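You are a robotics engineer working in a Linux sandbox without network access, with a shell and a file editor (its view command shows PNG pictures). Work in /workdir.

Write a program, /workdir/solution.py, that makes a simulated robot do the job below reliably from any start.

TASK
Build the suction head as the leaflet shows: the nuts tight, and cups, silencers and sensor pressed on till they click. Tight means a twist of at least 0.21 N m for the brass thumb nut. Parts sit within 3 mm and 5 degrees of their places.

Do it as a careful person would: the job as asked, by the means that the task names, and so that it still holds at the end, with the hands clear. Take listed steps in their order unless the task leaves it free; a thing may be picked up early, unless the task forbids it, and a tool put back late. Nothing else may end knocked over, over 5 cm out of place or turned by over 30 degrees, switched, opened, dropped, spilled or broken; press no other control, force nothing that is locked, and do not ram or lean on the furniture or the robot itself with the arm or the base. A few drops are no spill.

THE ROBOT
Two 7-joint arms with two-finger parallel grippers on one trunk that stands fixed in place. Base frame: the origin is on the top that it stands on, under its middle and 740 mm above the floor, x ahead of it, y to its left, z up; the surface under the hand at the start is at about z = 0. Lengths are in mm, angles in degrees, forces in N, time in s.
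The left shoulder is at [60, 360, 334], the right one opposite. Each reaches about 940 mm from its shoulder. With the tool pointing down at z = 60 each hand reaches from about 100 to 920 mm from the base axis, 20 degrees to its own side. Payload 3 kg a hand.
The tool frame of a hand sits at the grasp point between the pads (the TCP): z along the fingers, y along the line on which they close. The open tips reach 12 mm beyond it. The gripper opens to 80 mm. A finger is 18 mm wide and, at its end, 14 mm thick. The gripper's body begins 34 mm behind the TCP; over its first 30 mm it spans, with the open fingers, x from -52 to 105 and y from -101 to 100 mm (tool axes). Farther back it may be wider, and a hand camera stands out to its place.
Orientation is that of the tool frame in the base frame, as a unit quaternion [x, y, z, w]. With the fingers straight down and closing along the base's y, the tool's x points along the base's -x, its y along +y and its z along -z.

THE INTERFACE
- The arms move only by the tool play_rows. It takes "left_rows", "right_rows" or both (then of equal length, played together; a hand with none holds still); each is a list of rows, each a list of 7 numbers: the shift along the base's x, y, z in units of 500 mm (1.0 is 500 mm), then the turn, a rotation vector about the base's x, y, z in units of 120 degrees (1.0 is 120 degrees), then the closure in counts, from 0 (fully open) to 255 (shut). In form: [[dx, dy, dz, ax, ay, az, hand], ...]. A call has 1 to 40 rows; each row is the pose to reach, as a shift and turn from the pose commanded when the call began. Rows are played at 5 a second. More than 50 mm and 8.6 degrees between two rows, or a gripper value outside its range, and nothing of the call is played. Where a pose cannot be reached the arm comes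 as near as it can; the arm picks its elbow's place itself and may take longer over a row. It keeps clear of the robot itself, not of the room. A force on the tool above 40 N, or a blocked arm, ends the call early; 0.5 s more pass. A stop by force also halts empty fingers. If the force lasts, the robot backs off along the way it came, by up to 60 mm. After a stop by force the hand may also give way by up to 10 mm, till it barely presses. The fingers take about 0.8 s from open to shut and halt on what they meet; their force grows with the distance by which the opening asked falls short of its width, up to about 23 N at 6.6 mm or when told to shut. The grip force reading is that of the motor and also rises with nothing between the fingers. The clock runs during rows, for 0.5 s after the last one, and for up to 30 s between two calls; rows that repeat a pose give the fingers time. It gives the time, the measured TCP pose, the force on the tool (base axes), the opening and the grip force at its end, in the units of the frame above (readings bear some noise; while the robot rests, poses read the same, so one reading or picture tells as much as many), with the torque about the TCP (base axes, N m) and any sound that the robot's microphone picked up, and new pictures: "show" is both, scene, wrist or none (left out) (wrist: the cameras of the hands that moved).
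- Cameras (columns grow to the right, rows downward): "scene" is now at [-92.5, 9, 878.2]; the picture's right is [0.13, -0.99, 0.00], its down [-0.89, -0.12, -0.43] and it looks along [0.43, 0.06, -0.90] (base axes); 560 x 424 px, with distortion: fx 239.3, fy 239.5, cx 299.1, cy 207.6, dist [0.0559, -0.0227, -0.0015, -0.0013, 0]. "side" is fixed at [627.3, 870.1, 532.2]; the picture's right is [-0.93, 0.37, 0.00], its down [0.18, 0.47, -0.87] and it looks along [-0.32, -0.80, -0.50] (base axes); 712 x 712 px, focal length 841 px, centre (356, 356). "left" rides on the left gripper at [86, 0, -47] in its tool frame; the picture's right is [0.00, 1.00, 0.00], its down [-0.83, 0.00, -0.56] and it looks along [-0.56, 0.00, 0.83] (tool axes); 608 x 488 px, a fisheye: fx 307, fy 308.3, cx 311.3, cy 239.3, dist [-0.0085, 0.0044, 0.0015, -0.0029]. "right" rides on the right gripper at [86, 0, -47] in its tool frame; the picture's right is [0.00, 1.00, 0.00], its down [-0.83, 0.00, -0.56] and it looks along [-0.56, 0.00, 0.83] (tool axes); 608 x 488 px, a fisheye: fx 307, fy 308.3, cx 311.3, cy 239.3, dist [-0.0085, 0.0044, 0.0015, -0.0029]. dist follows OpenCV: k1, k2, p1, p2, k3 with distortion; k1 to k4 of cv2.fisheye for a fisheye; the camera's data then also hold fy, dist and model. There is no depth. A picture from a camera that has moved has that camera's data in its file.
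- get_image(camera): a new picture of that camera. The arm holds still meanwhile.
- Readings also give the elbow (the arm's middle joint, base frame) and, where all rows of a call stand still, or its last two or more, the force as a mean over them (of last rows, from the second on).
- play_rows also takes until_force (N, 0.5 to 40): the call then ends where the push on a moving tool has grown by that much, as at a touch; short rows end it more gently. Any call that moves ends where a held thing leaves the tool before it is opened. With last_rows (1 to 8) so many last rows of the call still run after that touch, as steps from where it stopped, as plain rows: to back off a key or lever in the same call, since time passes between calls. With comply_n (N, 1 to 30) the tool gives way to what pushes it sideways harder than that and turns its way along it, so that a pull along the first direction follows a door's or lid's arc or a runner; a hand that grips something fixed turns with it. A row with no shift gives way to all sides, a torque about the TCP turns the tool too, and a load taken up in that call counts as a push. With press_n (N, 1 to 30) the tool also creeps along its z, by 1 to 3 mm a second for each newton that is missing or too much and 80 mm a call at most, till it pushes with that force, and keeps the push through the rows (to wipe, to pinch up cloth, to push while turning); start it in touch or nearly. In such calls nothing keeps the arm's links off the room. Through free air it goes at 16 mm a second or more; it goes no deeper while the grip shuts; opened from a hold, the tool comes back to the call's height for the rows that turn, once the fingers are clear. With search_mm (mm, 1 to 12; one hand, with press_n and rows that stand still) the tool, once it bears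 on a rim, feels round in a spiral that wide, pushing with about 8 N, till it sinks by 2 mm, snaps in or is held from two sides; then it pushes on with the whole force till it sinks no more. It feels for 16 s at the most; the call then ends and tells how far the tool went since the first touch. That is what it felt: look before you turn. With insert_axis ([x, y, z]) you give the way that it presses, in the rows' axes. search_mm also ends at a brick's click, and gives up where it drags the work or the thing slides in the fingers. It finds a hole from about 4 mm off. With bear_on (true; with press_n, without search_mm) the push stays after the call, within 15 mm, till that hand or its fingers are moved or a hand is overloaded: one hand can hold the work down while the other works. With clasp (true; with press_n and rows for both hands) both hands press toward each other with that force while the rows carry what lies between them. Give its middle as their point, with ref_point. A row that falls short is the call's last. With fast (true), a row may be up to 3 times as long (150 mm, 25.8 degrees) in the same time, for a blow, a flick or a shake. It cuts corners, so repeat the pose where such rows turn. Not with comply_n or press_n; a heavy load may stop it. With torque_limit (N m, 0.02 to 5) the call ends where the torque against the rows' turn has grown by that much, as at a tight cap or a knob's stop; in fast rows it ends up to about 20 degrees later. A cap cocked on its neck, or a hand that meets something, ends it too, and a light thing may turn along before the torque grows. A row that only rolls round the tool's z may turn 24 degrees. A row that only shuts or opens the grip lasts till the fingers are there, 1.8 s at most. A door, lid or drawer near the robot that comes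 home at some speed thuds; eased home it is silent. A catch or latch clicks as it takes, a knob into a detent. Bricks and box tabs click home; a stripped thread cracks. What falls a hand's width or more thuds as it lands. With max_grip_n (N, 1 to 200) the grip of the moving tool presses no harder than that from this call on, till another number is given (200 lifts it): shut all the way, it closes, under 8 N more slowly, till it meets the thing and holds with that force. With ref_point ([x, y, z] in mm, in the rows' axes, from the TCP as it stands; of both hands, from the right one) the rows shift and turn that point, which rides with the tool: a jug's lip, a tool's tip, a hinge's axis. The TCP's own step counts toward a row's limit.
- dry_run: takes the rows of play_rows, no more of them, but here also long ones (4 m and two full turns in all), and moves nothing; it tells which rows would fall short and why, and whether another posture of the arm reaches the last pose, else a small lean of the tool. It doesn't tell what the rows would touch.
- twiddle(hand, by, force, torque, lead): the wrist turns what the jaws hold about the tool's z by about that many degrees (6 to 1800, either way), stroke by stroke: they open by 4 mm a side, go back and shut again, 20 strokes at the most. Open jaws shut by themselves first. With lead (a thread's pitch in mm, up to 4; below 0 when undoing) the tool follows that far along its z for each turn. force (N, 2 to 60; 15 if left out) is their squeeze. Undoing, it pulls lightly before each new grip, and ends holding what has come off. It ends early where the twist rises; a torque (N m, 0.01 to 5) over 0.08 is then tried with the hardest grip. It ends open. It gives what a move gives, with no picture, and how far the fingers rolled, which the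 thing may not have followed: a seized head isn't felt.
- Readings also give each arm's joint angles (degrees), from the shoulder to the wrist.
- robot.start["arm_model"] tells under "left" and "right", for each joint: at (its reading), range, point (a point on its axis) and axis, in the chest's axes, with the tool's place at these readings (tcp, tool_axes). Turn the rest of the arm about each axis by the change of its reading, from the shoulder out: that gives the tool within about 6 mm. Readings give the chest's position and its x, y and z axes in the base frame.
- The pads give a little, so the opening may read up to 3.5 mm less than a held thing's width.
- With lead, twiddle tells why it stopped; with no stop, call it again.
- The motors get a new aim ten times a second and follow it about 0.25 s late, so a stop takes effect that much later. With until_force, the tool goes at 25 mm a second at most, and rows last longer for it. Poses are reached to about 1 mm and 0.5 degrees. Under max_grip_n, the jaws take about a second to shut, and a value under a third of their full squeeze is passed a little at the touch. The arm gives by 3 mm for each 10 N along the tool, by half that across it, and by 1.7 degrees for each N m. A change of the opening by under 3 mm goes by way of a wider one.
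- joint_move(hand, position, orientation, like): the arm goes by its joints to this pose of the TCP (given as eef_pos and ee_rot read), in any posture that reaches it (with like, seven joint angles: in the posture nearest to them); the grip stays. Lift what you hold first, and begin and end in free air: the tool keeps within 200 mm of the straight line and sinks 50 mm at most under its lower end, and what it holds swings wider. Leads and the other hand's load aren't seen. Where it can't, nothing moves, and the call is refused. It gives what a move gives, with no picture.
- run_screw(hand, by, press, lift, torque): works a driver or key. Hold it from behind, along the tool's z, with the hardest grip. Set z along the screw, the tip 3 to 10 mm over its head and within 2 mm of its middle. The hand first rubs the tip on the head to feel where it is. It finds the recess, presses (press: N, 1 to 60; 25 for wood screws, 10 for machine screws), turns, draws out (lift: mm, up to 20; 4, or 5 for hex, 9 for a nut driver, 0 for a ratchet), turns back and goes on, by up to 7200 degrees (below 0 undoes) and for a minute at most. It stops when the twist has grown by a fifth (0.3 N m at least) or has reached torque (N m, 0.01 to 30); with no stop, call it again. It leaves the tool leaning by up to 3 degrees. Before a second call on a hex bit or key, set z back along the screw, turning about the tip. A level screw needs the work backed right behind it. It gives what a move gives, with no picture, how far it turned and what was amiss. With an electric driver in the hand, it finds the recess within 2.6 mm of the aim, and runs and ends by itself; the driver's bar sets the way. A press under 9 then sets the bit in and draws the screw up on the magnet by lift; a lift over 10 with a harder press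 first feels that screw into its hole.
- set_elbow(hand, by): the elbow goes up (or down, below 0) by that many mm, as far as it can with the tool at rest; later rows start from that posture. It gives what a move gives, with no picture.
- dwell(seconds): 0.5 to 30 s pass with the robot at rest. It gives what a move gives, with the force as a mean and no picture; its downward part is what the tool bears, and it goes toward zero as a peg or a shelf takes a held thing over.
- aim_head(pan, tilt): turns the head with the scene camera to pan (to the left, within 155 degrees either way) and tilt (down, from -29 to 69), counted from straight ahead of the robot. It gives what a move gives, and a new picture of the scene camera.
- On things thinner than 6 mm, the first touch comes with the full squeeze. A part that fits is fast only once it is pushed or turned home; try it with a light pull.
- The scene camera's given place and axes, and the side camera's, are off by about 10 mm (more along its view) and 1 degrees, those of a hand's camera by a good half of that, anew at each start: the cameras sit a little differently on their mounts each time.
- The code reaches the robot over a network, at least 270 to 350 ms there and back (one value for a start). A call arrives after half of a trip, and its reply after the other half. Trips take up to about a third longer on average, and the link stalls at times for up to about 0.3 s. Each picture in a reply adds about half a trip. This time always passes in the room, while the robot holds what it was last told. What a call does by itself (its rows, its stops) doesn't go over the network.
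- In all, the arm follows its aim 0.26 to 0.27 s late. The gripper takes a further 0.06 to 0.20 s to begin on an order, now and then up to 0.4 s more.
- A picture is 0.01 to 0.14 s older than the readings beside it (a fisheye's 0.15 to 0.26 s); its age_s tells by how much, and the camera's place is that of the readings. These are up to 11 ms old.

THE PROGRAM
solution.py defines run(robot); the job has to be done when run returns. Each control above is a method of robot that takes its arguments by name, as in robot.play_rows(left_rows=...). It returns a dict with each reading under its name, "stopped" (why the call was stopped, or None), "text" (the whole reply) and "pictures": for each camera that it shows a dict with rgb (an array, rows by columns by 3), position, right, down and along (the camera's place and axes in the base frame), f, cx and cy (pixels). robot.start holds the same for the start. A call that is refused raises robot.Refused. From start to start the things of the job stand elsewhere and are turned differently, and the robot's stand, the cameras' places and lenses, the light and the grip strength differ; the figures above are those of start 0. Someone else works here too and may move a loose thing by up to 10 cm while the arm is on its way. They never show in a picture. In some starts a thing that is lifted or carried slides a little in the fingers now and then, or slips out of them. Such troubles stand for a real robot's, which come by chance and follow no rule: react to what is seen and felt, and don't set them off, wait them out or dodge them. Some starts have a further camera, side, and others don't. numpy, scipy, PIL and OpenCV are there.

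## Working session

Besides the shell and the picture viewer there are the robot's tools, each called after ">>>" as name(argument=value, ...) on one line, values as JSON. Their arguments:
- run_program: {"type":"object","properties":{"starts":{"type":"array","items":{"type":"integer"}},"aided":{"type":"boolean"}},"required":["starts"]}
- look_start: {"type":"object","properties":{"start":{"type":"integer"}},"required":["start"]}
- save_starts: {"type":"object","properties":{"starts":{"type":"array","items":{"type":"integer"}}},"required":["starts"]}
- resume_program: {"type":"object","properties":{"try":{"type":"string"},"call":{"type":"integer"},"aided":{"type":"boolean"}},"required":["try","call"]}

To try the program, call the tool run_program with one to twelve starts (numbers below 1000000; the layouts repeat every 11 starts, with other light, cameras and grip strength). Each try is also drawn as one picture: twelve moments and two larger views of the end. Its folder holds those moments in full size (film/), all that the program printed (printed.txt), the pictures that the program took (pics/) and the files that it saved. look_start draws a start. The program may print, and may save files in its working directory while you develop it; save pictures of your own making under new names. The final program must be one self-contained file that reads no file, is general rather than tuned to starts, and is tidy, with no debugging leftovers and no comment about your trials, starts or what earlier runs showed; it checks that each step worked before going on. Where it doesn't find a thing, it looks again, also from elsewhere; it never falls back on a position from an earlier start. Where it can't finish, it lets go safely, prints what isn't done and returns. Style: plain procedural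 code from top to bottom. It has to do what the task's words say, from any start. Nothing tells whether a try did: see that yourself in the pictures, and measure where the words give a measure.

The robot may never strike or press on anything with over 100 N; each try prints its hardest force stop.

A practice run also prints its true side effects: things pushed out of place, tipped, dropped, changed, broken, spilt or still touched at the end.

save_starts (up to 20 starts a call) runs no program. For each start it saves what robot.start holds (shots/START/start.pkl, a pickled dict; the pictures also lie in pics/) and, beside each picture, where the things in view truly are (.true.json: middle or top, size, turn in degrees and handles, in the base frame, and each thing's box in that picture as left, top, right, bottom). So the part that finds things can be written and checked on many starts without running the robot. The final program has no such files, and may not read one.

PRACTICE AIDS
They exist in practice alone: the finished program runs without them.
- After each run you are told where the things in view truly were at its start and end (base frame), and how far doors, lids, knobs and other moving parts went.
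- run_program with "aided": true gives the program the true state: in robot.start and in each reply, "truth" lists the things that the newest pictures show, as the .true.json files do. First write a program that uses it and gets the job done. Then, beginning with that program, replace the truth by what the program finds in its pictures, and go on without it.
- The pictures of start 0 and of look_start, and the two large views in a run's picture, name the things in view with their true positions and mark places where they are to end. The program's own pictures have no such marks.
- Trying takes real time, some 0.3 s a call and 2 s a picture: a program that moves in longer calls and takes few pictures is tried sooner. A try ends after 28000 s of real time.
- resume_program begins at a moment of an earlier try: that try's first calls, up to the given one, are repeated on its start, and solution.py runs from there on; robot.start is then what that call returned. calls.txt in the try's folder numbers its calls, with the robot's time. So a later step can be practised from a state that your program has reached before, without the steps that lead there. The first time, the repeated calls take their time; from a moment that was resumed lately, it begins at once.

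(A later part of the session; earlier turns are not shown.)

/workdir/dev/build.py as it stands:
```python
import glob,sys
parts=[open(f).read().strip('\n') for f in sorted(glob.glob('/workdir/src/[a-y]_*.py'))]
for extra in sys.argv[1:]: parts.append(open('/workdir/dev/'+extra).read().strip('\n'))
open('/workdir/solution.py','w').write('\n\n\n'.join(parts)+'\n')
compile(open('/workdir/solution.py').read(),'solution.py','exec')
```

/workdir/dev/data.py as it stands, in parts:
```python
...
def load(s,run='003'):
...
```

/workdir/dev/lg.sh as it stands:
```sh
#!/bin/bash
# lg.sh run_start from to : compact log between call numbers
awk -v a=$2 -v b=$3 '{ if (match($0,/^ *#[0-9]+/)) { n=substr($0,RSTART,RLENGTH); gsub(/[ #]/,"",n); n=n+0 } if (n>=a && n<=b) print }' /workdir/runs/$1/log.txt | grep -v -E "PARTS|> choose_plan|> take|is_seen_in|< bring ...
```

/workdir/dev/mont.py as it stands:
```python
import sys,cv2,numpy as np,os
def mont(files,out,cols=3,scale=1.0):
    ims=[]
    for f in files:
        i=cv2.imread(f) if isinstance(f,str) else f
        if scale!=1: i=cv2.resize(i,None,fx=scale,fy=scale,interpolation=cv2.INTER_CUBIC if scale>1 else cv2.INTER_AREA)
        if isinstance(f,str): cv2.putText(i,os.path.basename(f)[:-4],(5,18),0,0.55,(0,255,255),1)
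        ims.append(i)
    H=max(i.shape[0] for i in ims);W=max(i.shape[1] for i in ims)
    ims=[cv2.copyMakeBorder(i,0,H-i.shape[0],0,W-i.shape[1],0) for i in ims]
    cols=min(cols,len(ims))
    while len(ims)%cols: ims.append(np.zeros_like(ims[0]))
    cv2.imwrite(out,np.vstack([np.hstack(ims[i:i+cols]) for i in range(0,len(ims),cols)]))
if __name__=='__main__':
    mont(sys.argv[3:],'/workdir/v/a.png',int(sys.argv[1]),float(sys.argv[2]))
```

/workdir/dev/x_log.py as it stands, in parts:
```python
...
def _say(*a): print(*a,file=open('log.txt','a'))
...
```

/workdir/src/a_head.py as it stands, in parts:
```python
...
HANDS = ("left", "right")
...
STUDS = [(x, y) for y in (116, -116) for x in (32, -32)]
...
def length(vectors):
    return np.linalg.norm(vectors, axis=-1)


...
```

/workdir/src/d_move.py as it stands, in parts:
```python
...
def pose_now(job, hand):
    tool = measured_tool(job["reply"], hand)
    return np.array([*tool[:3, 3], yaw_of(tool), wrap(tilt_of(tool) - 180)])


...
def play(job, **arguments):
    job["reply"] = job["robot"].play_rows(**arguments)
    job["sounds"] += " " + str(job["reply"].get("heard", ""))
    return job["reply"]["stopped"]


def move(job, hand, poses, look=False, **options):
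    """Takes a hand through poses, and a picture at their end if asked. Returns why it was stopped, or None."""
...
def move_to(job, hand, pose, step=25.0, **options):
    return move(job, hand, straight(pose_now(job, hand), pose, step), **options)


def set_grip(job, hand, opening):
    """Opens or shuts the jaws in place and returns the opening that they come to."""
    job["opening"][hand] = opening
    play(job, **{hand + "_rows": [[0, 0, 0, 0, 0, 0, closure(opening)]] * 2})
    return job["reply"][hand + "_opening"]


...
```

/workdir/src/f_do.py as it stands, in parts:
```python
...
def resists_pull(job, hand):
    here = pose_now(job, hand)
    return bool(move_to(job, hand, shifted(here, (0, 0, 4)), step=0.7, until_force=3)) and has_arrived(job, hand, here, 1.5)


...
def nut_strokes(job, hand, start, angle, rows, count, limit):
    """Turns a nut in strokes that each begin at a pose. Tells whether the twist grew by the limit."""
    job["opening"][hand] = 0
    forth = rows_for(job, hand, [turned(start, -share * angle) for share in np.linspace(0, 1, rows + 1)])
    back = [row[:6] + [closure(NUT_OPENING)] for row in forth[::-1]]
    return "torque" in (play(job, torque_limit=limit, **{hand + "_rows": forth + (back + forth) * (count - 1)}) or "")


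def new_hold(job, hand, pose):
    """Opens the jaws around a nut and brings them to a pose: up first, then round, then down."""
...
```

View /workdir/v/a.png

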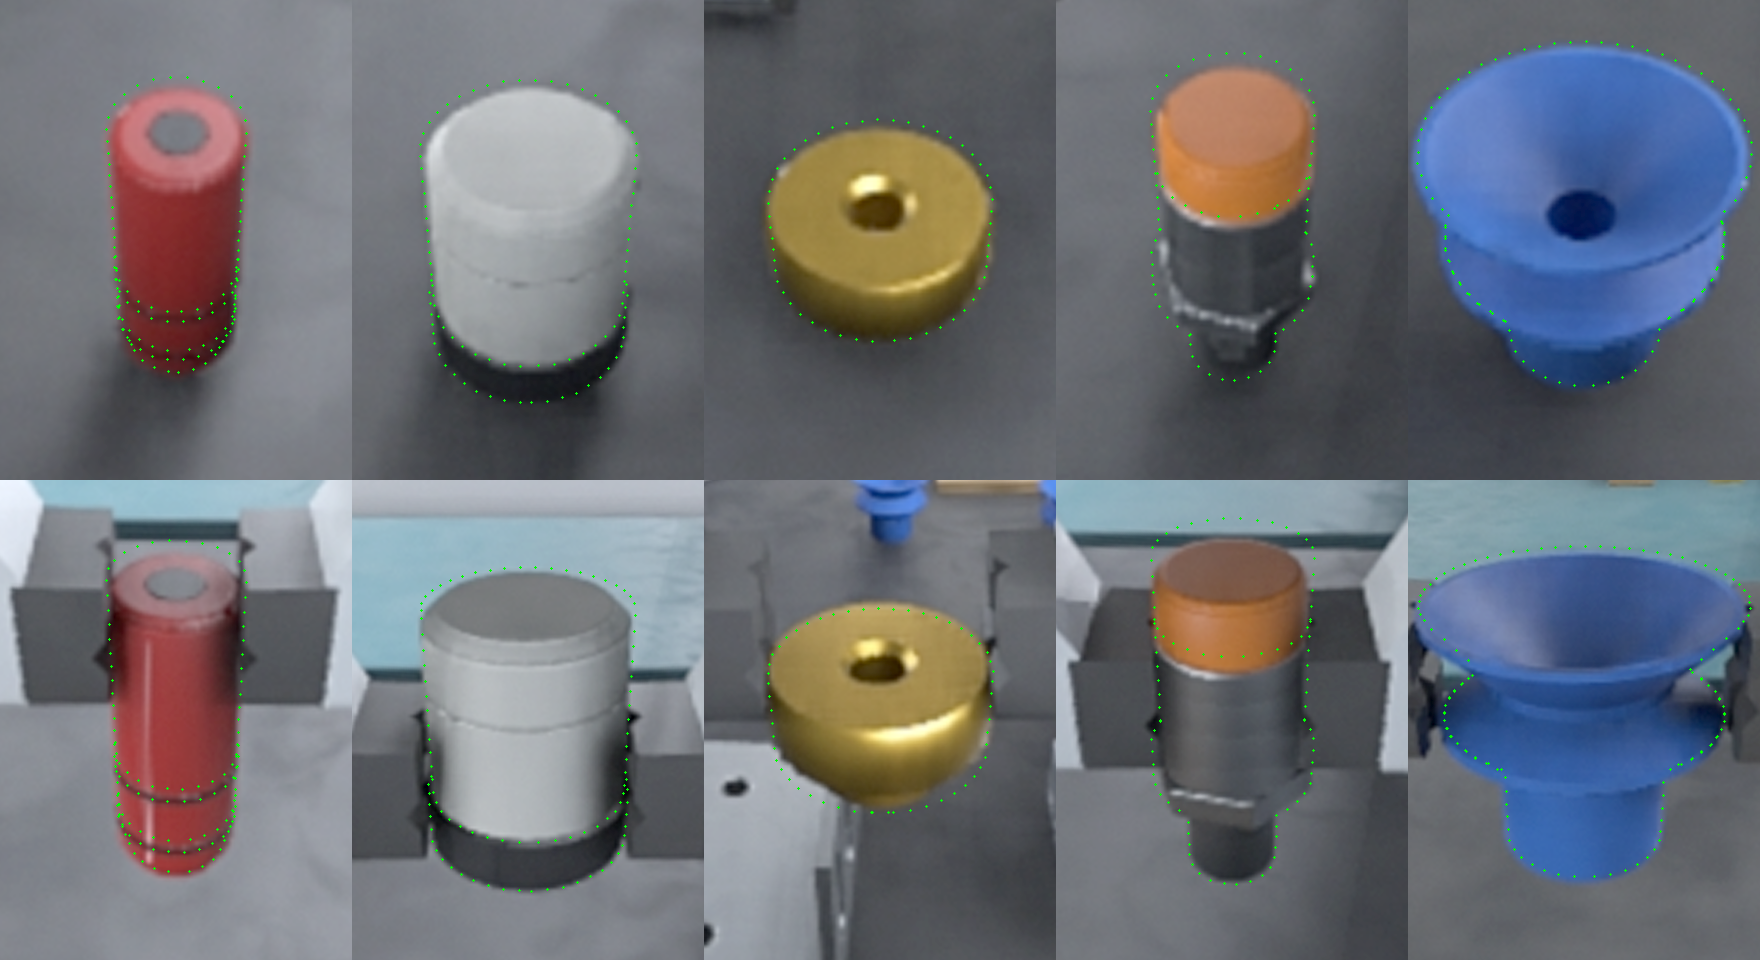

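```bash
cd /workdir/dev; ls ../runs/014_start9/pics | tr '\n' ' ' | cut -c1-900; echo; ls ../runs/014_start9 | grep -v job; sed -n 120,124p ../runs/014_start9/calls.txt; python - <<'EOF'
from lib import *
E=[]
for s in (3,11,4,9,7,8):
    C=pickle.load(open(f'/workdir/runs/014_start{s}/calls.pkl','rb'));pr=C[0][3]
    for n,name,kw,r in C[1:]:
        if name!='play_rows': continue
        for h in HANDS:
            if h+'_rows' in kw and not r['stopped'] and 'torque_limit' not in kw and 'press_n' not in kw and length(np.array(pr[h+'_ft_force']))<2.5:
                R=np.array(kw[h+'_rows']);d=np.array(r[h+'_eef_pos'])-pr[h+'_eef_pos']-R[-1,:3]*500
                if length(d)<9: E.append([s,length(R[-1,:3])*500,length(R[-1,3:6])*120,len(R),*d])
        pr=r
E=np.array(E)
for a,b in((0,.01),(.01,5),(5,20),(20,40),(40,60),(60,150),(150,2000)):
    for c,d in((0,5),(5,400)):
        m=(E[:,1]>=a)&(E[:,1]<b)&(E[:,2]>=c)&(E[:,2]<d)
        if m.sum(): print(a,b,c,m.sum(),E[m,4:].std(0),[round(E[m&(E[:,0]==s),4:].std(),2) for s in (3,11,4,9,7,8) if (m&(E[:,0]==s)).any()])
EOF
```

```text
000_left.json 000_left.png 000_right.json 000_right.png 000_scene.json 000_scene.png 000_side.json 000_side.png 001_left.json 001_left.png 001_right.json 001_right.png 002_left.json 002_left.png 002_right.json 002_right.png 004_left.json 004_left.png 006_left.json 006_left.png 007_left.json 007_left.png 009_left.json 009_left.png 010_left.json 010_left.png 013_right.json 013_right.png 015_right.json 015_right.png 016_right.json 016_right.png 018_right.json 018_right.png 019_right.json 019_right.png 023_right.json 023_right.png 027_right.json 027_right.png 031_right.json 031_right.png 038_left.json 038_left.png 042_left.json 042_left.png 046_left.json 046_left.png 067_right.json 067_right.png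 071_right.json 071_right.png 075_right.json 075_right.png 077_right.json 077_right.png 081_right.json 081_right.png 086_right.json 086_right.png 088_right.json 088_right.png 092_right.json 092_right.

calls.pkl
calls.txt
film
film.png
log.txt
pics
printed.txt
solution.py
120 316.1 s play_rows
121 319.4 s play_rows
122 321.1 s play_rows
123 328.8 s play_rows
124 331.8 s play_rows
0 0.01 0 342 [0.28 0.3  0.25] [np.float64(0.29), np.float64(0.24), np.float64(0.27), np.float64(0.25), np.float64(0.26), np.float64(0.31)]
0.01 5 0 5 [0.43 0.28 0.46] [np.float64(0.3), np.float64(0.49), np.float64(0.39)]
0.01 5 5 306 [0.55 0.51 0.55] [np.float64(0.47), np.float64(0.75), np.float64(0.56), np.float64(0.43), np.float64(0.47), np.float64(0.55)]
5 20 0 4 [0.86 0.73 0.38] [np.float64(0.95), np.float64(0.45), np.float64(0.36)]
5 20 5 31 [0.38 0.51 1.05] [np.float64(1.16), np.float64(0.43), np.float64(0.43), np.float64(0.41), np.float64(0.3), np.float64(0.42)]
20 40 0 9 [0.55 0.63 0.71] [np.float64(0.85), np.float64(0.49), np.float64(0.58), np.float64(0.56)]
20 40 5 53 [0.74 0.76 0.8 ] [np.float64(0.36), np.float64(1.04), np.float64(0.71), np.float64(0.5), np.float64(0.66), np.float64(0.96)]
40 60 0 161 [0.87 0.73 0.87] [np.float64(0.49), np.float64(1.07), np.float64(0.93), np.float64(0.5), np.float64(0.48), np.float64(1.16)]
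40 60 5 40 [0.75 0.72 0.65] [np.float64(0.57), np.float64(1.08), np.float64(0.22), np.float64(0.49), np.float64(0.65), np.float64(0.77)]
60 150 0 4 [0.57 0.14 0.44] [np.float64(0.3), np.float64(0.34), np.float64(0.34), np.float64(0.75)]
60 150 5 74 [1.09 0.94 1.09] [np.float64(0.75), np.float64(1.36), np.float64(1.19), np.float64(0.55), np.float64(0.55), np.float64(1.06)]
150 2000 0 9 [0.89 0.77 1.39] [np.float64(0.28), np.float64(1.09), np.float64(0.8), np.float64(0.61), np.float64(1.59)]
150 2000 5 250 [0.99 1.11 0.96] [np.float64(0.62), np.float64(1.55), np.float64(1.25), np.float64(0.61), np.float64(0.62), np.float64(1.15)]
```

```bash
cd /workdir; cat > dev/x_nut.py <<'EOF'
def _run(robot):
    job = {"robot": robot, "reply": robot.start, "sounds": "", "opening": {hand: 0 for hand in HANDS}}
    h=min(HANDS,key=lambda h:robot.start[h+'_eef_pos'][2]); p=pose_now(job,h)
    stud=min([np.array([365+x,y+c]) for x,y in STUDS for c in(-100,0)],key=lambda q:length(q-p[:2])); Y=round(p[3]/10)*10
    P=lambda z,yaw:np.array([*stud,z,yaw,0.])
    def tr(): _say('TRUTH',[(t['centre'],t['yaw'],t['tilt']) for t in job['reply'].get('truth',[]) if 'nut' in t['name'] and length(np.array(t['centre'][:2])-stud)<10],'M',job['reply'][h+'_moment'])
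    for z in (96,94,92,91,90,89,88):
        move_to(job,h,P(z,Y),step=4,look=True); tr()
    set_grip(job,h,35); move_to(job,h,P(88,Y),look=True); tr(); set_grip(job,h,0); resists_pull(job,h)
    def height():
        new_hold(job,h,P(104,Y-40)); set_grip(job,h,10); move_to(job,h,P(88,Y-40),step=2,until_force=3); z=pose_now(job,h)[2]-90; move_to(job,h,P(104,Y-40),look=True); tr(); _say('HEIGHT',z); return z
    z=height()
    while z>0.9:
        for _ in range(2 if z>2 else 1):
            new_hold(job,h,P(88,Y)); nut_strokes(job,h,P(88,Y),80,4,4 if z>1.3 else 2,0.3)
        z=height()
    sg=np.sign((stud[0]-365)*(stud[1]+50))
    for k in range(14):
        a0=Y-40+8*sg+18
        new_hold(job,h,P(83.5,a0)); set_grip(job,h,0); ms=[job['reply'][h+'_moment'][2]];op=[]
        for a in range(4,37,4):
            move(job,h,[P(83.5,a0-a)]); ms.append(job['reply'][h+'_moment'][2]); op.append(job['reply'][h+'_opening'])
            if ms[-1]>0.5: break
        for _ in range(2): play(job,**{h+'_rows':[[0,0,0,0,0,0,255]]*4}); ms.append(job['reply'][h+'_moment'][2])
        _say('PROFILE',ms,op); set_grip(job,h,35); move_to(job,h,P(88,Y-40),look=True); tr()
EOF
python dev/build.py x_log.py x_nut.py; grep -B1 "> start_thread" runs/014_start7/log.txt | cut -c1-100
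```

```text
  #112 t356 l 27  [333.0, 116.3, 112.8] -49.7 0.2 op 25.5 F [0.0, 0.1, -0.5]    PIC
  > start_thread  left [332.9, 115.5, 62.0] [332.9, 115.5, 82.0, -50.0, 0.0]
--
  #163 t547 l 18  [396.2, 114.8, 112.0] -49.8 0.5 op 26.1 F [0.0, 0.2, -1.0]    PIC
  > start_thread  left [396.9, 115.5, 62.0] [396.9, 115.5, 82.0, -50.0, 0.0]
```

>>> resume_program(try="014_start9", call=123, aided=true)

```text
start 9: the program ran to its end; ended at 828 s after 289 calls; force stops 0; side effects: none; picture: runs/015_start9/film.png
truly, at the start (base frame, mm): slotted side plate middle [370.0, 111.0, 31.0], turned 57.0 degrees; slotted side plate middle [303.0, -294.0, 31.0], turned -77.0 degrees; ejector cartridge middle [295.0, -182.0, 21.0], turned -108.0 degrees; ejector cartridge middle [476.0, -209.0, 21.0], turned 164.0 degrees; suction cup middle [196.0, -17.0, 17.0], turned -173.0 degrees; suction cup middle [260.0, -17.0, 17.0], turned 5.0 degrees; suction cup middle [189.0, 266.0, 17.0], turned -171.0 degrees; suction cup middle [408.0, 381.0, 17.0], turned 124.0 degrees; suction cup middle [593.0, 304.0, 17.0], turned 165.0 degrees; suction cup middle [504.0, 160.0, 17.0], turned 26.0 degrees; brass thumb nut middle [222.0, 96.0, 8.0], turned 173.0 degrees; brass thumb nut middle [145.0, 206.0, 8.0], turned -1.0 degrees; brass thumb nut middle [301.0, -498.0, 8.0], turned -93.0 degrees; brass thumb nut middle [202.0, -91.0, 8.0], turned 40.0 degrees; silencer middle [114.0, -240.0, 17.0], turned -60.0 degrees; silencer middle [477.0, -524.0, 17.0], turned -178.0 degrees
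truly, at the end (base frame, mm): slotted side plate middle [365.0, 28.0, 89.0], turned 90.0 degrees; slotted side plate middle [364.0, -229.0, 89.0], turned -91.0 degrees; ejector cartridge middle [454.0, -71.0, 63.0], turned -78.0 degrees; ejector cartridge middle [453.0, -130.0, 63.0], turned 151.0 degrees; suction cup middle [196.0, -17.0, 17.0], turned -173.0 degrees; suction cup middle [260.0, -17.0, 17.0], turned 5.0 degrees; suction cup middle [189.0, 266.0, 17.0], turned -171.0 degrees; suction cup middle [408.0, 381.0, 17.0], turned 124.0 degrees; suction cup middle [593.0, 304.0, 17.0], turned 165.0 degrees; suction cup middle [504.0, 160.0, 17.0], turned 26.0 degrees; brass thumb nut middle [222.0, 96.0, 8.0], turned 173.0 degrees; brass thumb nut middle [159.0, 139.0, 8.0], turned -23.0 degrees; brass thumb nut middle [333.0, -216.0, 70.0], turned 39.0 degrees; brass thumb nut middle [202.0, -91.0, 8.0], turned 40.0 degrees; silencer middle [453.0, -70.0, 81.0], turned -90.0 degrees; silencer middle [453.0, -130.0, 81.0], turned -119.0 degrees
```

```bash
cd /workdir && dev/lg.sh 015_start9 0 20 | cut -c1-260; grep -E "TRUTH|HEIGHT|PROFILE" runs/015_start9/log.txt | cut -c1-300; cat dev/x_nut.py
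```

```text
#1 t331 r 7 [332.4 -214.9 96.5] 129.9 -0.0 op 26.5 F [0.4 0.1 -0.5] PIC
TRUTH [([333.0 -215.0 85.0] 53.0 0)] M [0.01 0.01 -0.03]
#2 t333 r 3 [333.1 -216.2 94.0] 130.5 0.0 op 26.5 F [-0.1 -0.3 -1.3] PIC
TRUTH [([334.0 -217.0 82.0] 53.0 0)] M [0.03 -0.02 -0.03]
#3 t334 r 3 [332.8 -216.4 91.5] 129.9 0.0 op 26.5 F [-0.1 -0.3 -0.9] PIC
TRUTH [([334.0 -217.0 80.0] 53.0 0)] M [-0.05 -0.01 -0.02]
#4 t336 r 3 [332.8 -216.4 91.5] 129.9 0.0 op 26.5 F [-1.1 0.0 -1.5] PIC
TRUTH [([334.0 -217.0 80.0] 53.0 0)] M [0.01 0.02 -0.01]
#5 t338 r 3 [332.9 -215.7 89.6] 129.9 -0.1 op 25.5 F [-4.5 0.3 0.3] PIC
TRUTH [([333.0 -216.0 77.0] 63.0 0)] M [0.05 0.0 0.01]
#6 t339 r 3 [332.9 -215.7 89.6] 129.9 -0.1 op 25.5 F [-4.5 0.7 2.2] PIC
TRUTH [([333.0 -216.0 77.0] 63.0 0)] M [0.03 0.06 -0.04]
#7 t341 r 3 [332.9 -215.7 89.5] 130.1 0.4 op 25.5 F [-9.8 -2.3 16.0] PIC
TRUTH [([333.0 -216.0 77.0] 63.0 0)] M [-0.06 0.12 -0.04]
#8 t343 r 2 [332.9 -215.7 89.5] 130.1 0.2 op 35.5 F [0.5 -0.5 -0.1] 
#9 t345 r 3 [333.8 -216.1 86.0] 130.1 0.0 op 35.5 F [0.2 -0.4 0.5] PIC
TRUTH [([333.0 -216.0 77.0] 63.0 0)] M [0.01 0.01 -0.03]
#10 t346 r 2 [333.3 -216.5 85.8] 129.9 -0.0 op 25.7 F [-1.3 -1.4 0.7] 
#11 t348 r 6 {uf: 3} [333.3 -216.5 85.8] 130.1 -0.0 op 25.7 F [-0.5 0.3 0.6] row 3: FORCE 
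< resists_pull True 
#12 t349 r 2 [334.3 -217.0 85.8] 130.1 -0.0 op 35.6 F [-0.4 0.1 -0.7] 
#13 t352 r 7 [332.0 -215.8 103.7] 89.5 -0.0 op 35.6 F [-0.3 0.1 0.8] 
#14 t353 r 2 [332.0 -215.7 103.7] 89.7 -0.0 op 9.4 F [-0.4 0.0 -0.8] 
#15 t355 r 8 {uf: 3} [333.5 -215.7 97.8] 90.2 0.0 op 9.4 F [0.2 0.0 -0.4] row 5: FORCE 
#16 t357 r 3 [333.2 -215.7 103.3] 90.2 0.0 op 9.4 F [0.6 -0.4 0.0] PIC
TRUTH [([333.0 -216.0 77.0] 63.0 0)] M [0.02 0.02 0.02]
HEIGHT 7.799999999999997
#17 t358 r 2 [333.0 -215.8 103.7] 89.9 0.0 op 35.2 F [-0.3 -0.3 0.2] 
#18 t361 r 9 [332.8 -215.5 88.8] 129.9 0.1 op 35.2 F [0.0 0.0 -0.6] 
#19 t372 r 35 {tl: 0.3} [333.1 -216.0 87.4] 50.1 -0.3 op 25.7 F [2.9 3.0 0.3] 
#20 t374 r 2 [333.1 -216.0 87.4] 50.1 -0.3 op 35.7 F [-0.8 -0.6 0.5] 
TRUTH [([333.0, -215.0, 85.0], 53.0, 0)] M [0.01, 0.01, -0.03]
TRUTH [([334.0, -217.0, 82.0], 53.0, 0)] M [0.03, -0.02, -0.03]
TRUTH [([334.0, -217.0, 80.0], 53.0, 0)] M [-0.05, -0.01, -0.02]
TRUTH [([334.0, -217.0, 80.0], 53.0, 0)] M [0.01, 0.02, -0.01]
TRUTH [([333.0, -216.0, 77.0], 63.0, 0)] M [0.05, 0.0, 0.01]
TRUTH [([333.0, -216.0, 77.0], 63.0, 0)] M [0.03, 0.06, -0.04]
TRUTH [([333.0, -216.0, 77.0], 63.0, 0)] M [-0.06, 0.12, -0.04]
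TRUTH [([333.0, -216.0, 77.0], 63.0, 0)] M [0.01, 0.01, -0.03]
TRUTH [([333.0, -216.0, 77.0], 63.0, 0)] M [0.02, 0.02, 0.02]
HEIGHT 7.799999999999997
TRUTH [([333.0, -216.0, 75.0], 173.0, 0)] M [-0.01, 0.0, 0.02]
HEIGHT 5.700000000000003
TRUTH [([333.0, -216.0, 73.0], -98.0, 0)] M [0.02, -0.03, -0.01]
HEIGHT 3.4000000000000057
TRUTH [([333.0, -216.0, 71.0], 4.0, 0)] M [0.01, 0.04, 0.02]
HEIGHT 1.2999999999999972
TRUTH [([333.0, -216.0, 71.0], -142.0, 0)] M [0.0, 0.02, -0.01]
HEIGHT 0.9000000000000057
TRUTH [([333.0, -216.0, 70.0], 71.0, 0)] M [0.04, 0.0, 0.01]
HEIGHT 0.29999999999999716
PROFILE [0.02, 0.01, 0.11, 0.0, 0.02, 0.09, 0.08, 0.0, -0.04, 0.03, -0.04, 0.01] [27.2, 27.2, 27.2, 27.1, 27.1, 27.0, 26.7, 26.2, 25.5]
TRUTH [([333.0, -216.0, 70.0], 55.0, 0)] M [-0.01, 0.0, -0.01]
PROFILE [0.09, 0.24, 0.14, 0.18, 0.03, 0.11, 0.08, 0.01, 0.01, 0.01, -0.02, -0.06] [26.4, 27.2, 27.3, 27.3, 27.3, 27.2, 26.8, 26.7, 26.2]
TRUTH [([333.0, -216.0, 70.0], 51.0, 0)] M [-0.01, 0.02, 0.01]
PROFILE [0.13, 0.26, 0.27, 0.29, 0.08, 0.19, 0.16, 0.09, 0.01, 0.0, -0.05, -0.05] [25.8, 26.3, 26.9, 27.4, 27.5, 27.7, 27.3, 27.2, 26.8]
TRUTH [([333.0, -216.0, 70.0], 47.0, 0)] M [0.02, -0.04, 0.0]
PROFILE [0.02, 0.29, 0.24, 0.27, 0.16, 0.11, 0.07, 0.1, 0.05, 0.06, -0.06, -0.04] [25.8, 26.4, 26.6, 27.2, 27.3, 27.4, 27.4, 27.3, 26.8]
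TRUTH [([333.0, -216.0, 70.0], 46.0, 0)] M [0.01, -0.06, -0.02]
PROFILE [-0.11, 0.3, 0.23, 0.15, 0.22, 0.16, 0.18, 0.15, 0.07, 0.14, 0.03, -0.1] [25.6, 26.1, 26.1, 26.7, 27.2, 27.1, 27.1, 27.0, 26.9]
TRUTH [([333.0, -216.0, 70.0], 44.0, 0)] M [0.01, 0.0, 0.02]
PROFILE [-0.09, 0.14, 0.28, 0.3, 0.18, 0.08, 0.14, 0.13, 0.09, -0.05, 0.04, -0.03] [25.8, 26.1, 26.4, 26.9, 27.3, 27.4, 27.4, 27.4, 27.2]
TRUTH [([333.0, -216.0, 70.0], 44.0, 0)] M [0.03, 0.0, 0.02]
PROFILE [-0.1, 0.04, 0.34, 0.3, 0.23, 0.21, 0.18, 0.19, 0.14, 0.04, 0.11, -0.07] [25.3, 25.6, 26.2, 26.8, 26.9, 27.3, 27.3, 27.3, 26.9]
TRUTH [([333.0, -216.0, 70.0], 43.0, 0)] M [0.05, -0.01, -0.03]
PROFILE [-0.14, -0.18, 0.21, 0.24, 0.23, 0.21, 0.16, 0.06, 0.09, 0.08, 0.06, -0.11] [26.0, 25.9, 26.5, 26.5, 26.7, 27.0, 27.1, 27.1, 27.0]
TRUTH [([333.0, -216.0, 70.0], 42.0, 0)] M [0.0, -0.01, 0.02]
PROFILE [-0.01, -0.08, 0.27, 0.34, 0.23, 0.23, 0.18, 0.14, 0.14, 0.11, 0.08, 0.12] [25.5, 25.4, 26.3, 26.3, 26.8, 26.9, 27.0, 27.0, 26.9]
TRUTH [([333.0, -216.0, 70.0], 41.0, 0)] M [-0.03, 0.02, 0.0]
PROFILE [0.0, -0.11, 0.3, 0.28, 0.25, 0.18, 0.15, 0.16, 0.05, 0.06, 0.11, -0.02] [25.8, 25.3, 26.4, 26.4, 26.5, 26.8, 27.1, 27.1, 26.9]
TRUTH [([333.0, -216.0, 70.0], 41.0, 0)] M [0.0, -0.01, -0.01]
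PROFILE [-0.11, -0.08, 0.15, 0.29, 0.27, 0.22, 0.25, 0.21, 0.19, 0.17, 0.17, -0.01] [25.5, 25.4, 25.9, 26.5, 26.8, 27.0, 27.1, 27.1, 27.0]
TRUTH [([333.0, -216.0, 70.0], 40.0, 0)] M [0.0, 0.02, -0.02]
PROFILE [-0.03, -0.1, 0.09, 0.3, 0.21, 0.24, 0.23, 0.15, 0.09, 0.13, -0.07, -0.11] [26.1, 25.4, 25.6, 26.1, 26.9, 27.0, 27.2, 27.3, 27.2]
TRUTH [([333.0, -216.0, 70.0], 40.0, 0)] M [0.02, 0.0, 0.02]
PROFILE [-0.07, -0.17, -0.14, 0.32, 0.31, 0.24, 0.19, 0.14, 0.18, 0.04, -0.05, 0.09] [26.1, 25.6, 25.9, 26.5, 26.7, 26.9, 27.2, 27.3, 27.2]
TRUTH [([333.0, -216.0, 70.0], 39.0, 0)] M [0.0, 0.02, 0.0]
PROFILE [-0.05, -0.05, 0.05, 0.26, 0.26, 0.23, 0.19, 0.16, 0.17, 0.15, 0.04, 0.15] [25.8, 25.3, 25.6, 26.2, 26.5, 26.6, 27.1, 27.1, 27.1]
TRUTH [([333.0, -216.0, 70.0], 39.0, 0)] M [0.04, -0.02, 0.0]
def _run(robot):
    job = {"robot": robot, "reply": robot.start, "sounds": "", "opening": {hand: 0 for hand in HANDS}}
    h=min(HANDS,key=lambda h:robot.start[h+'_eef_pos'][2]); p=pose_now(job,h)
    stud=min([np.array([365+x,y+c]) for x,y in STUDS for c in(-100,0)],key=lambda q:length(q-p[:2])); Y=round(p[3]/10)*10
    P=lambda z,yaw:np.array([*stud,z,yaw,0.])
    def tr(): _say('TRUTH',[(t['centre'],t['yaw'],t['tilt']) for t in job['reply'].get('truth',[]) if 'nut' in t['name'] and length(np.array(t['centre'][:2])-stud)<10],'M',job['reply'][h+'_moment'])
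    for z in (96,94,92,91,90,89,88):
        move_to(job,h,P(z,Y),step=4,look=True); tr()
    set_grip(job,h,35); move_to(job,h,P(88,Y),look=True); tr(); set_grip(job,h,0); resists_pull(job,h)
    def height():
        new_hold(job,h,P(104,Y-40)); set_grip(job,h,10); move_to(job,h,P(88,Y-40),step=2,until_force=3); z=pose_now(job,h)[2]-90; move_to(job,h,P(104,Y-40),look=True); tr(); _say('HEIGHT',z); return z
    z=height()
    while z>0.9:
        for _ in range(2 if z>2 else 1):
            new_hold(job,h,P(88,Y)); nut_strokes(job,h,P(88,Y),80,4,4 if z>1.3 else 2,0.3)
        z=height()
    sg=np.sign((stud[0]-365)*(stud[1]+50))
    for k in range(14):
        a0=Y-40+8*sg+18
        new_hold(job,h,P(83.5,a0)); set_grip(job,h,0); ms=[job['reply'][h+'_moment'][2]];op=[]
        for a in range(4,37,4):
            move(job,h,[P(83.5,a0-a)]); ms.append(job['reply'][h+'_moment'][2]); op.append(job['reply'][h+'_opening'])
            if ms[-1]>0.5: break
        for _ in range(2): play(job,**{h+'_rows':[[0,0,0,0,0,0,255]]*4}); ms.append(job['reply'][h+'_moment'][2])
        _say('PROFILE',ms,op); set_grip(job,h,35); move_to(job,h,P(88,Y-40),look=True); tr()
```

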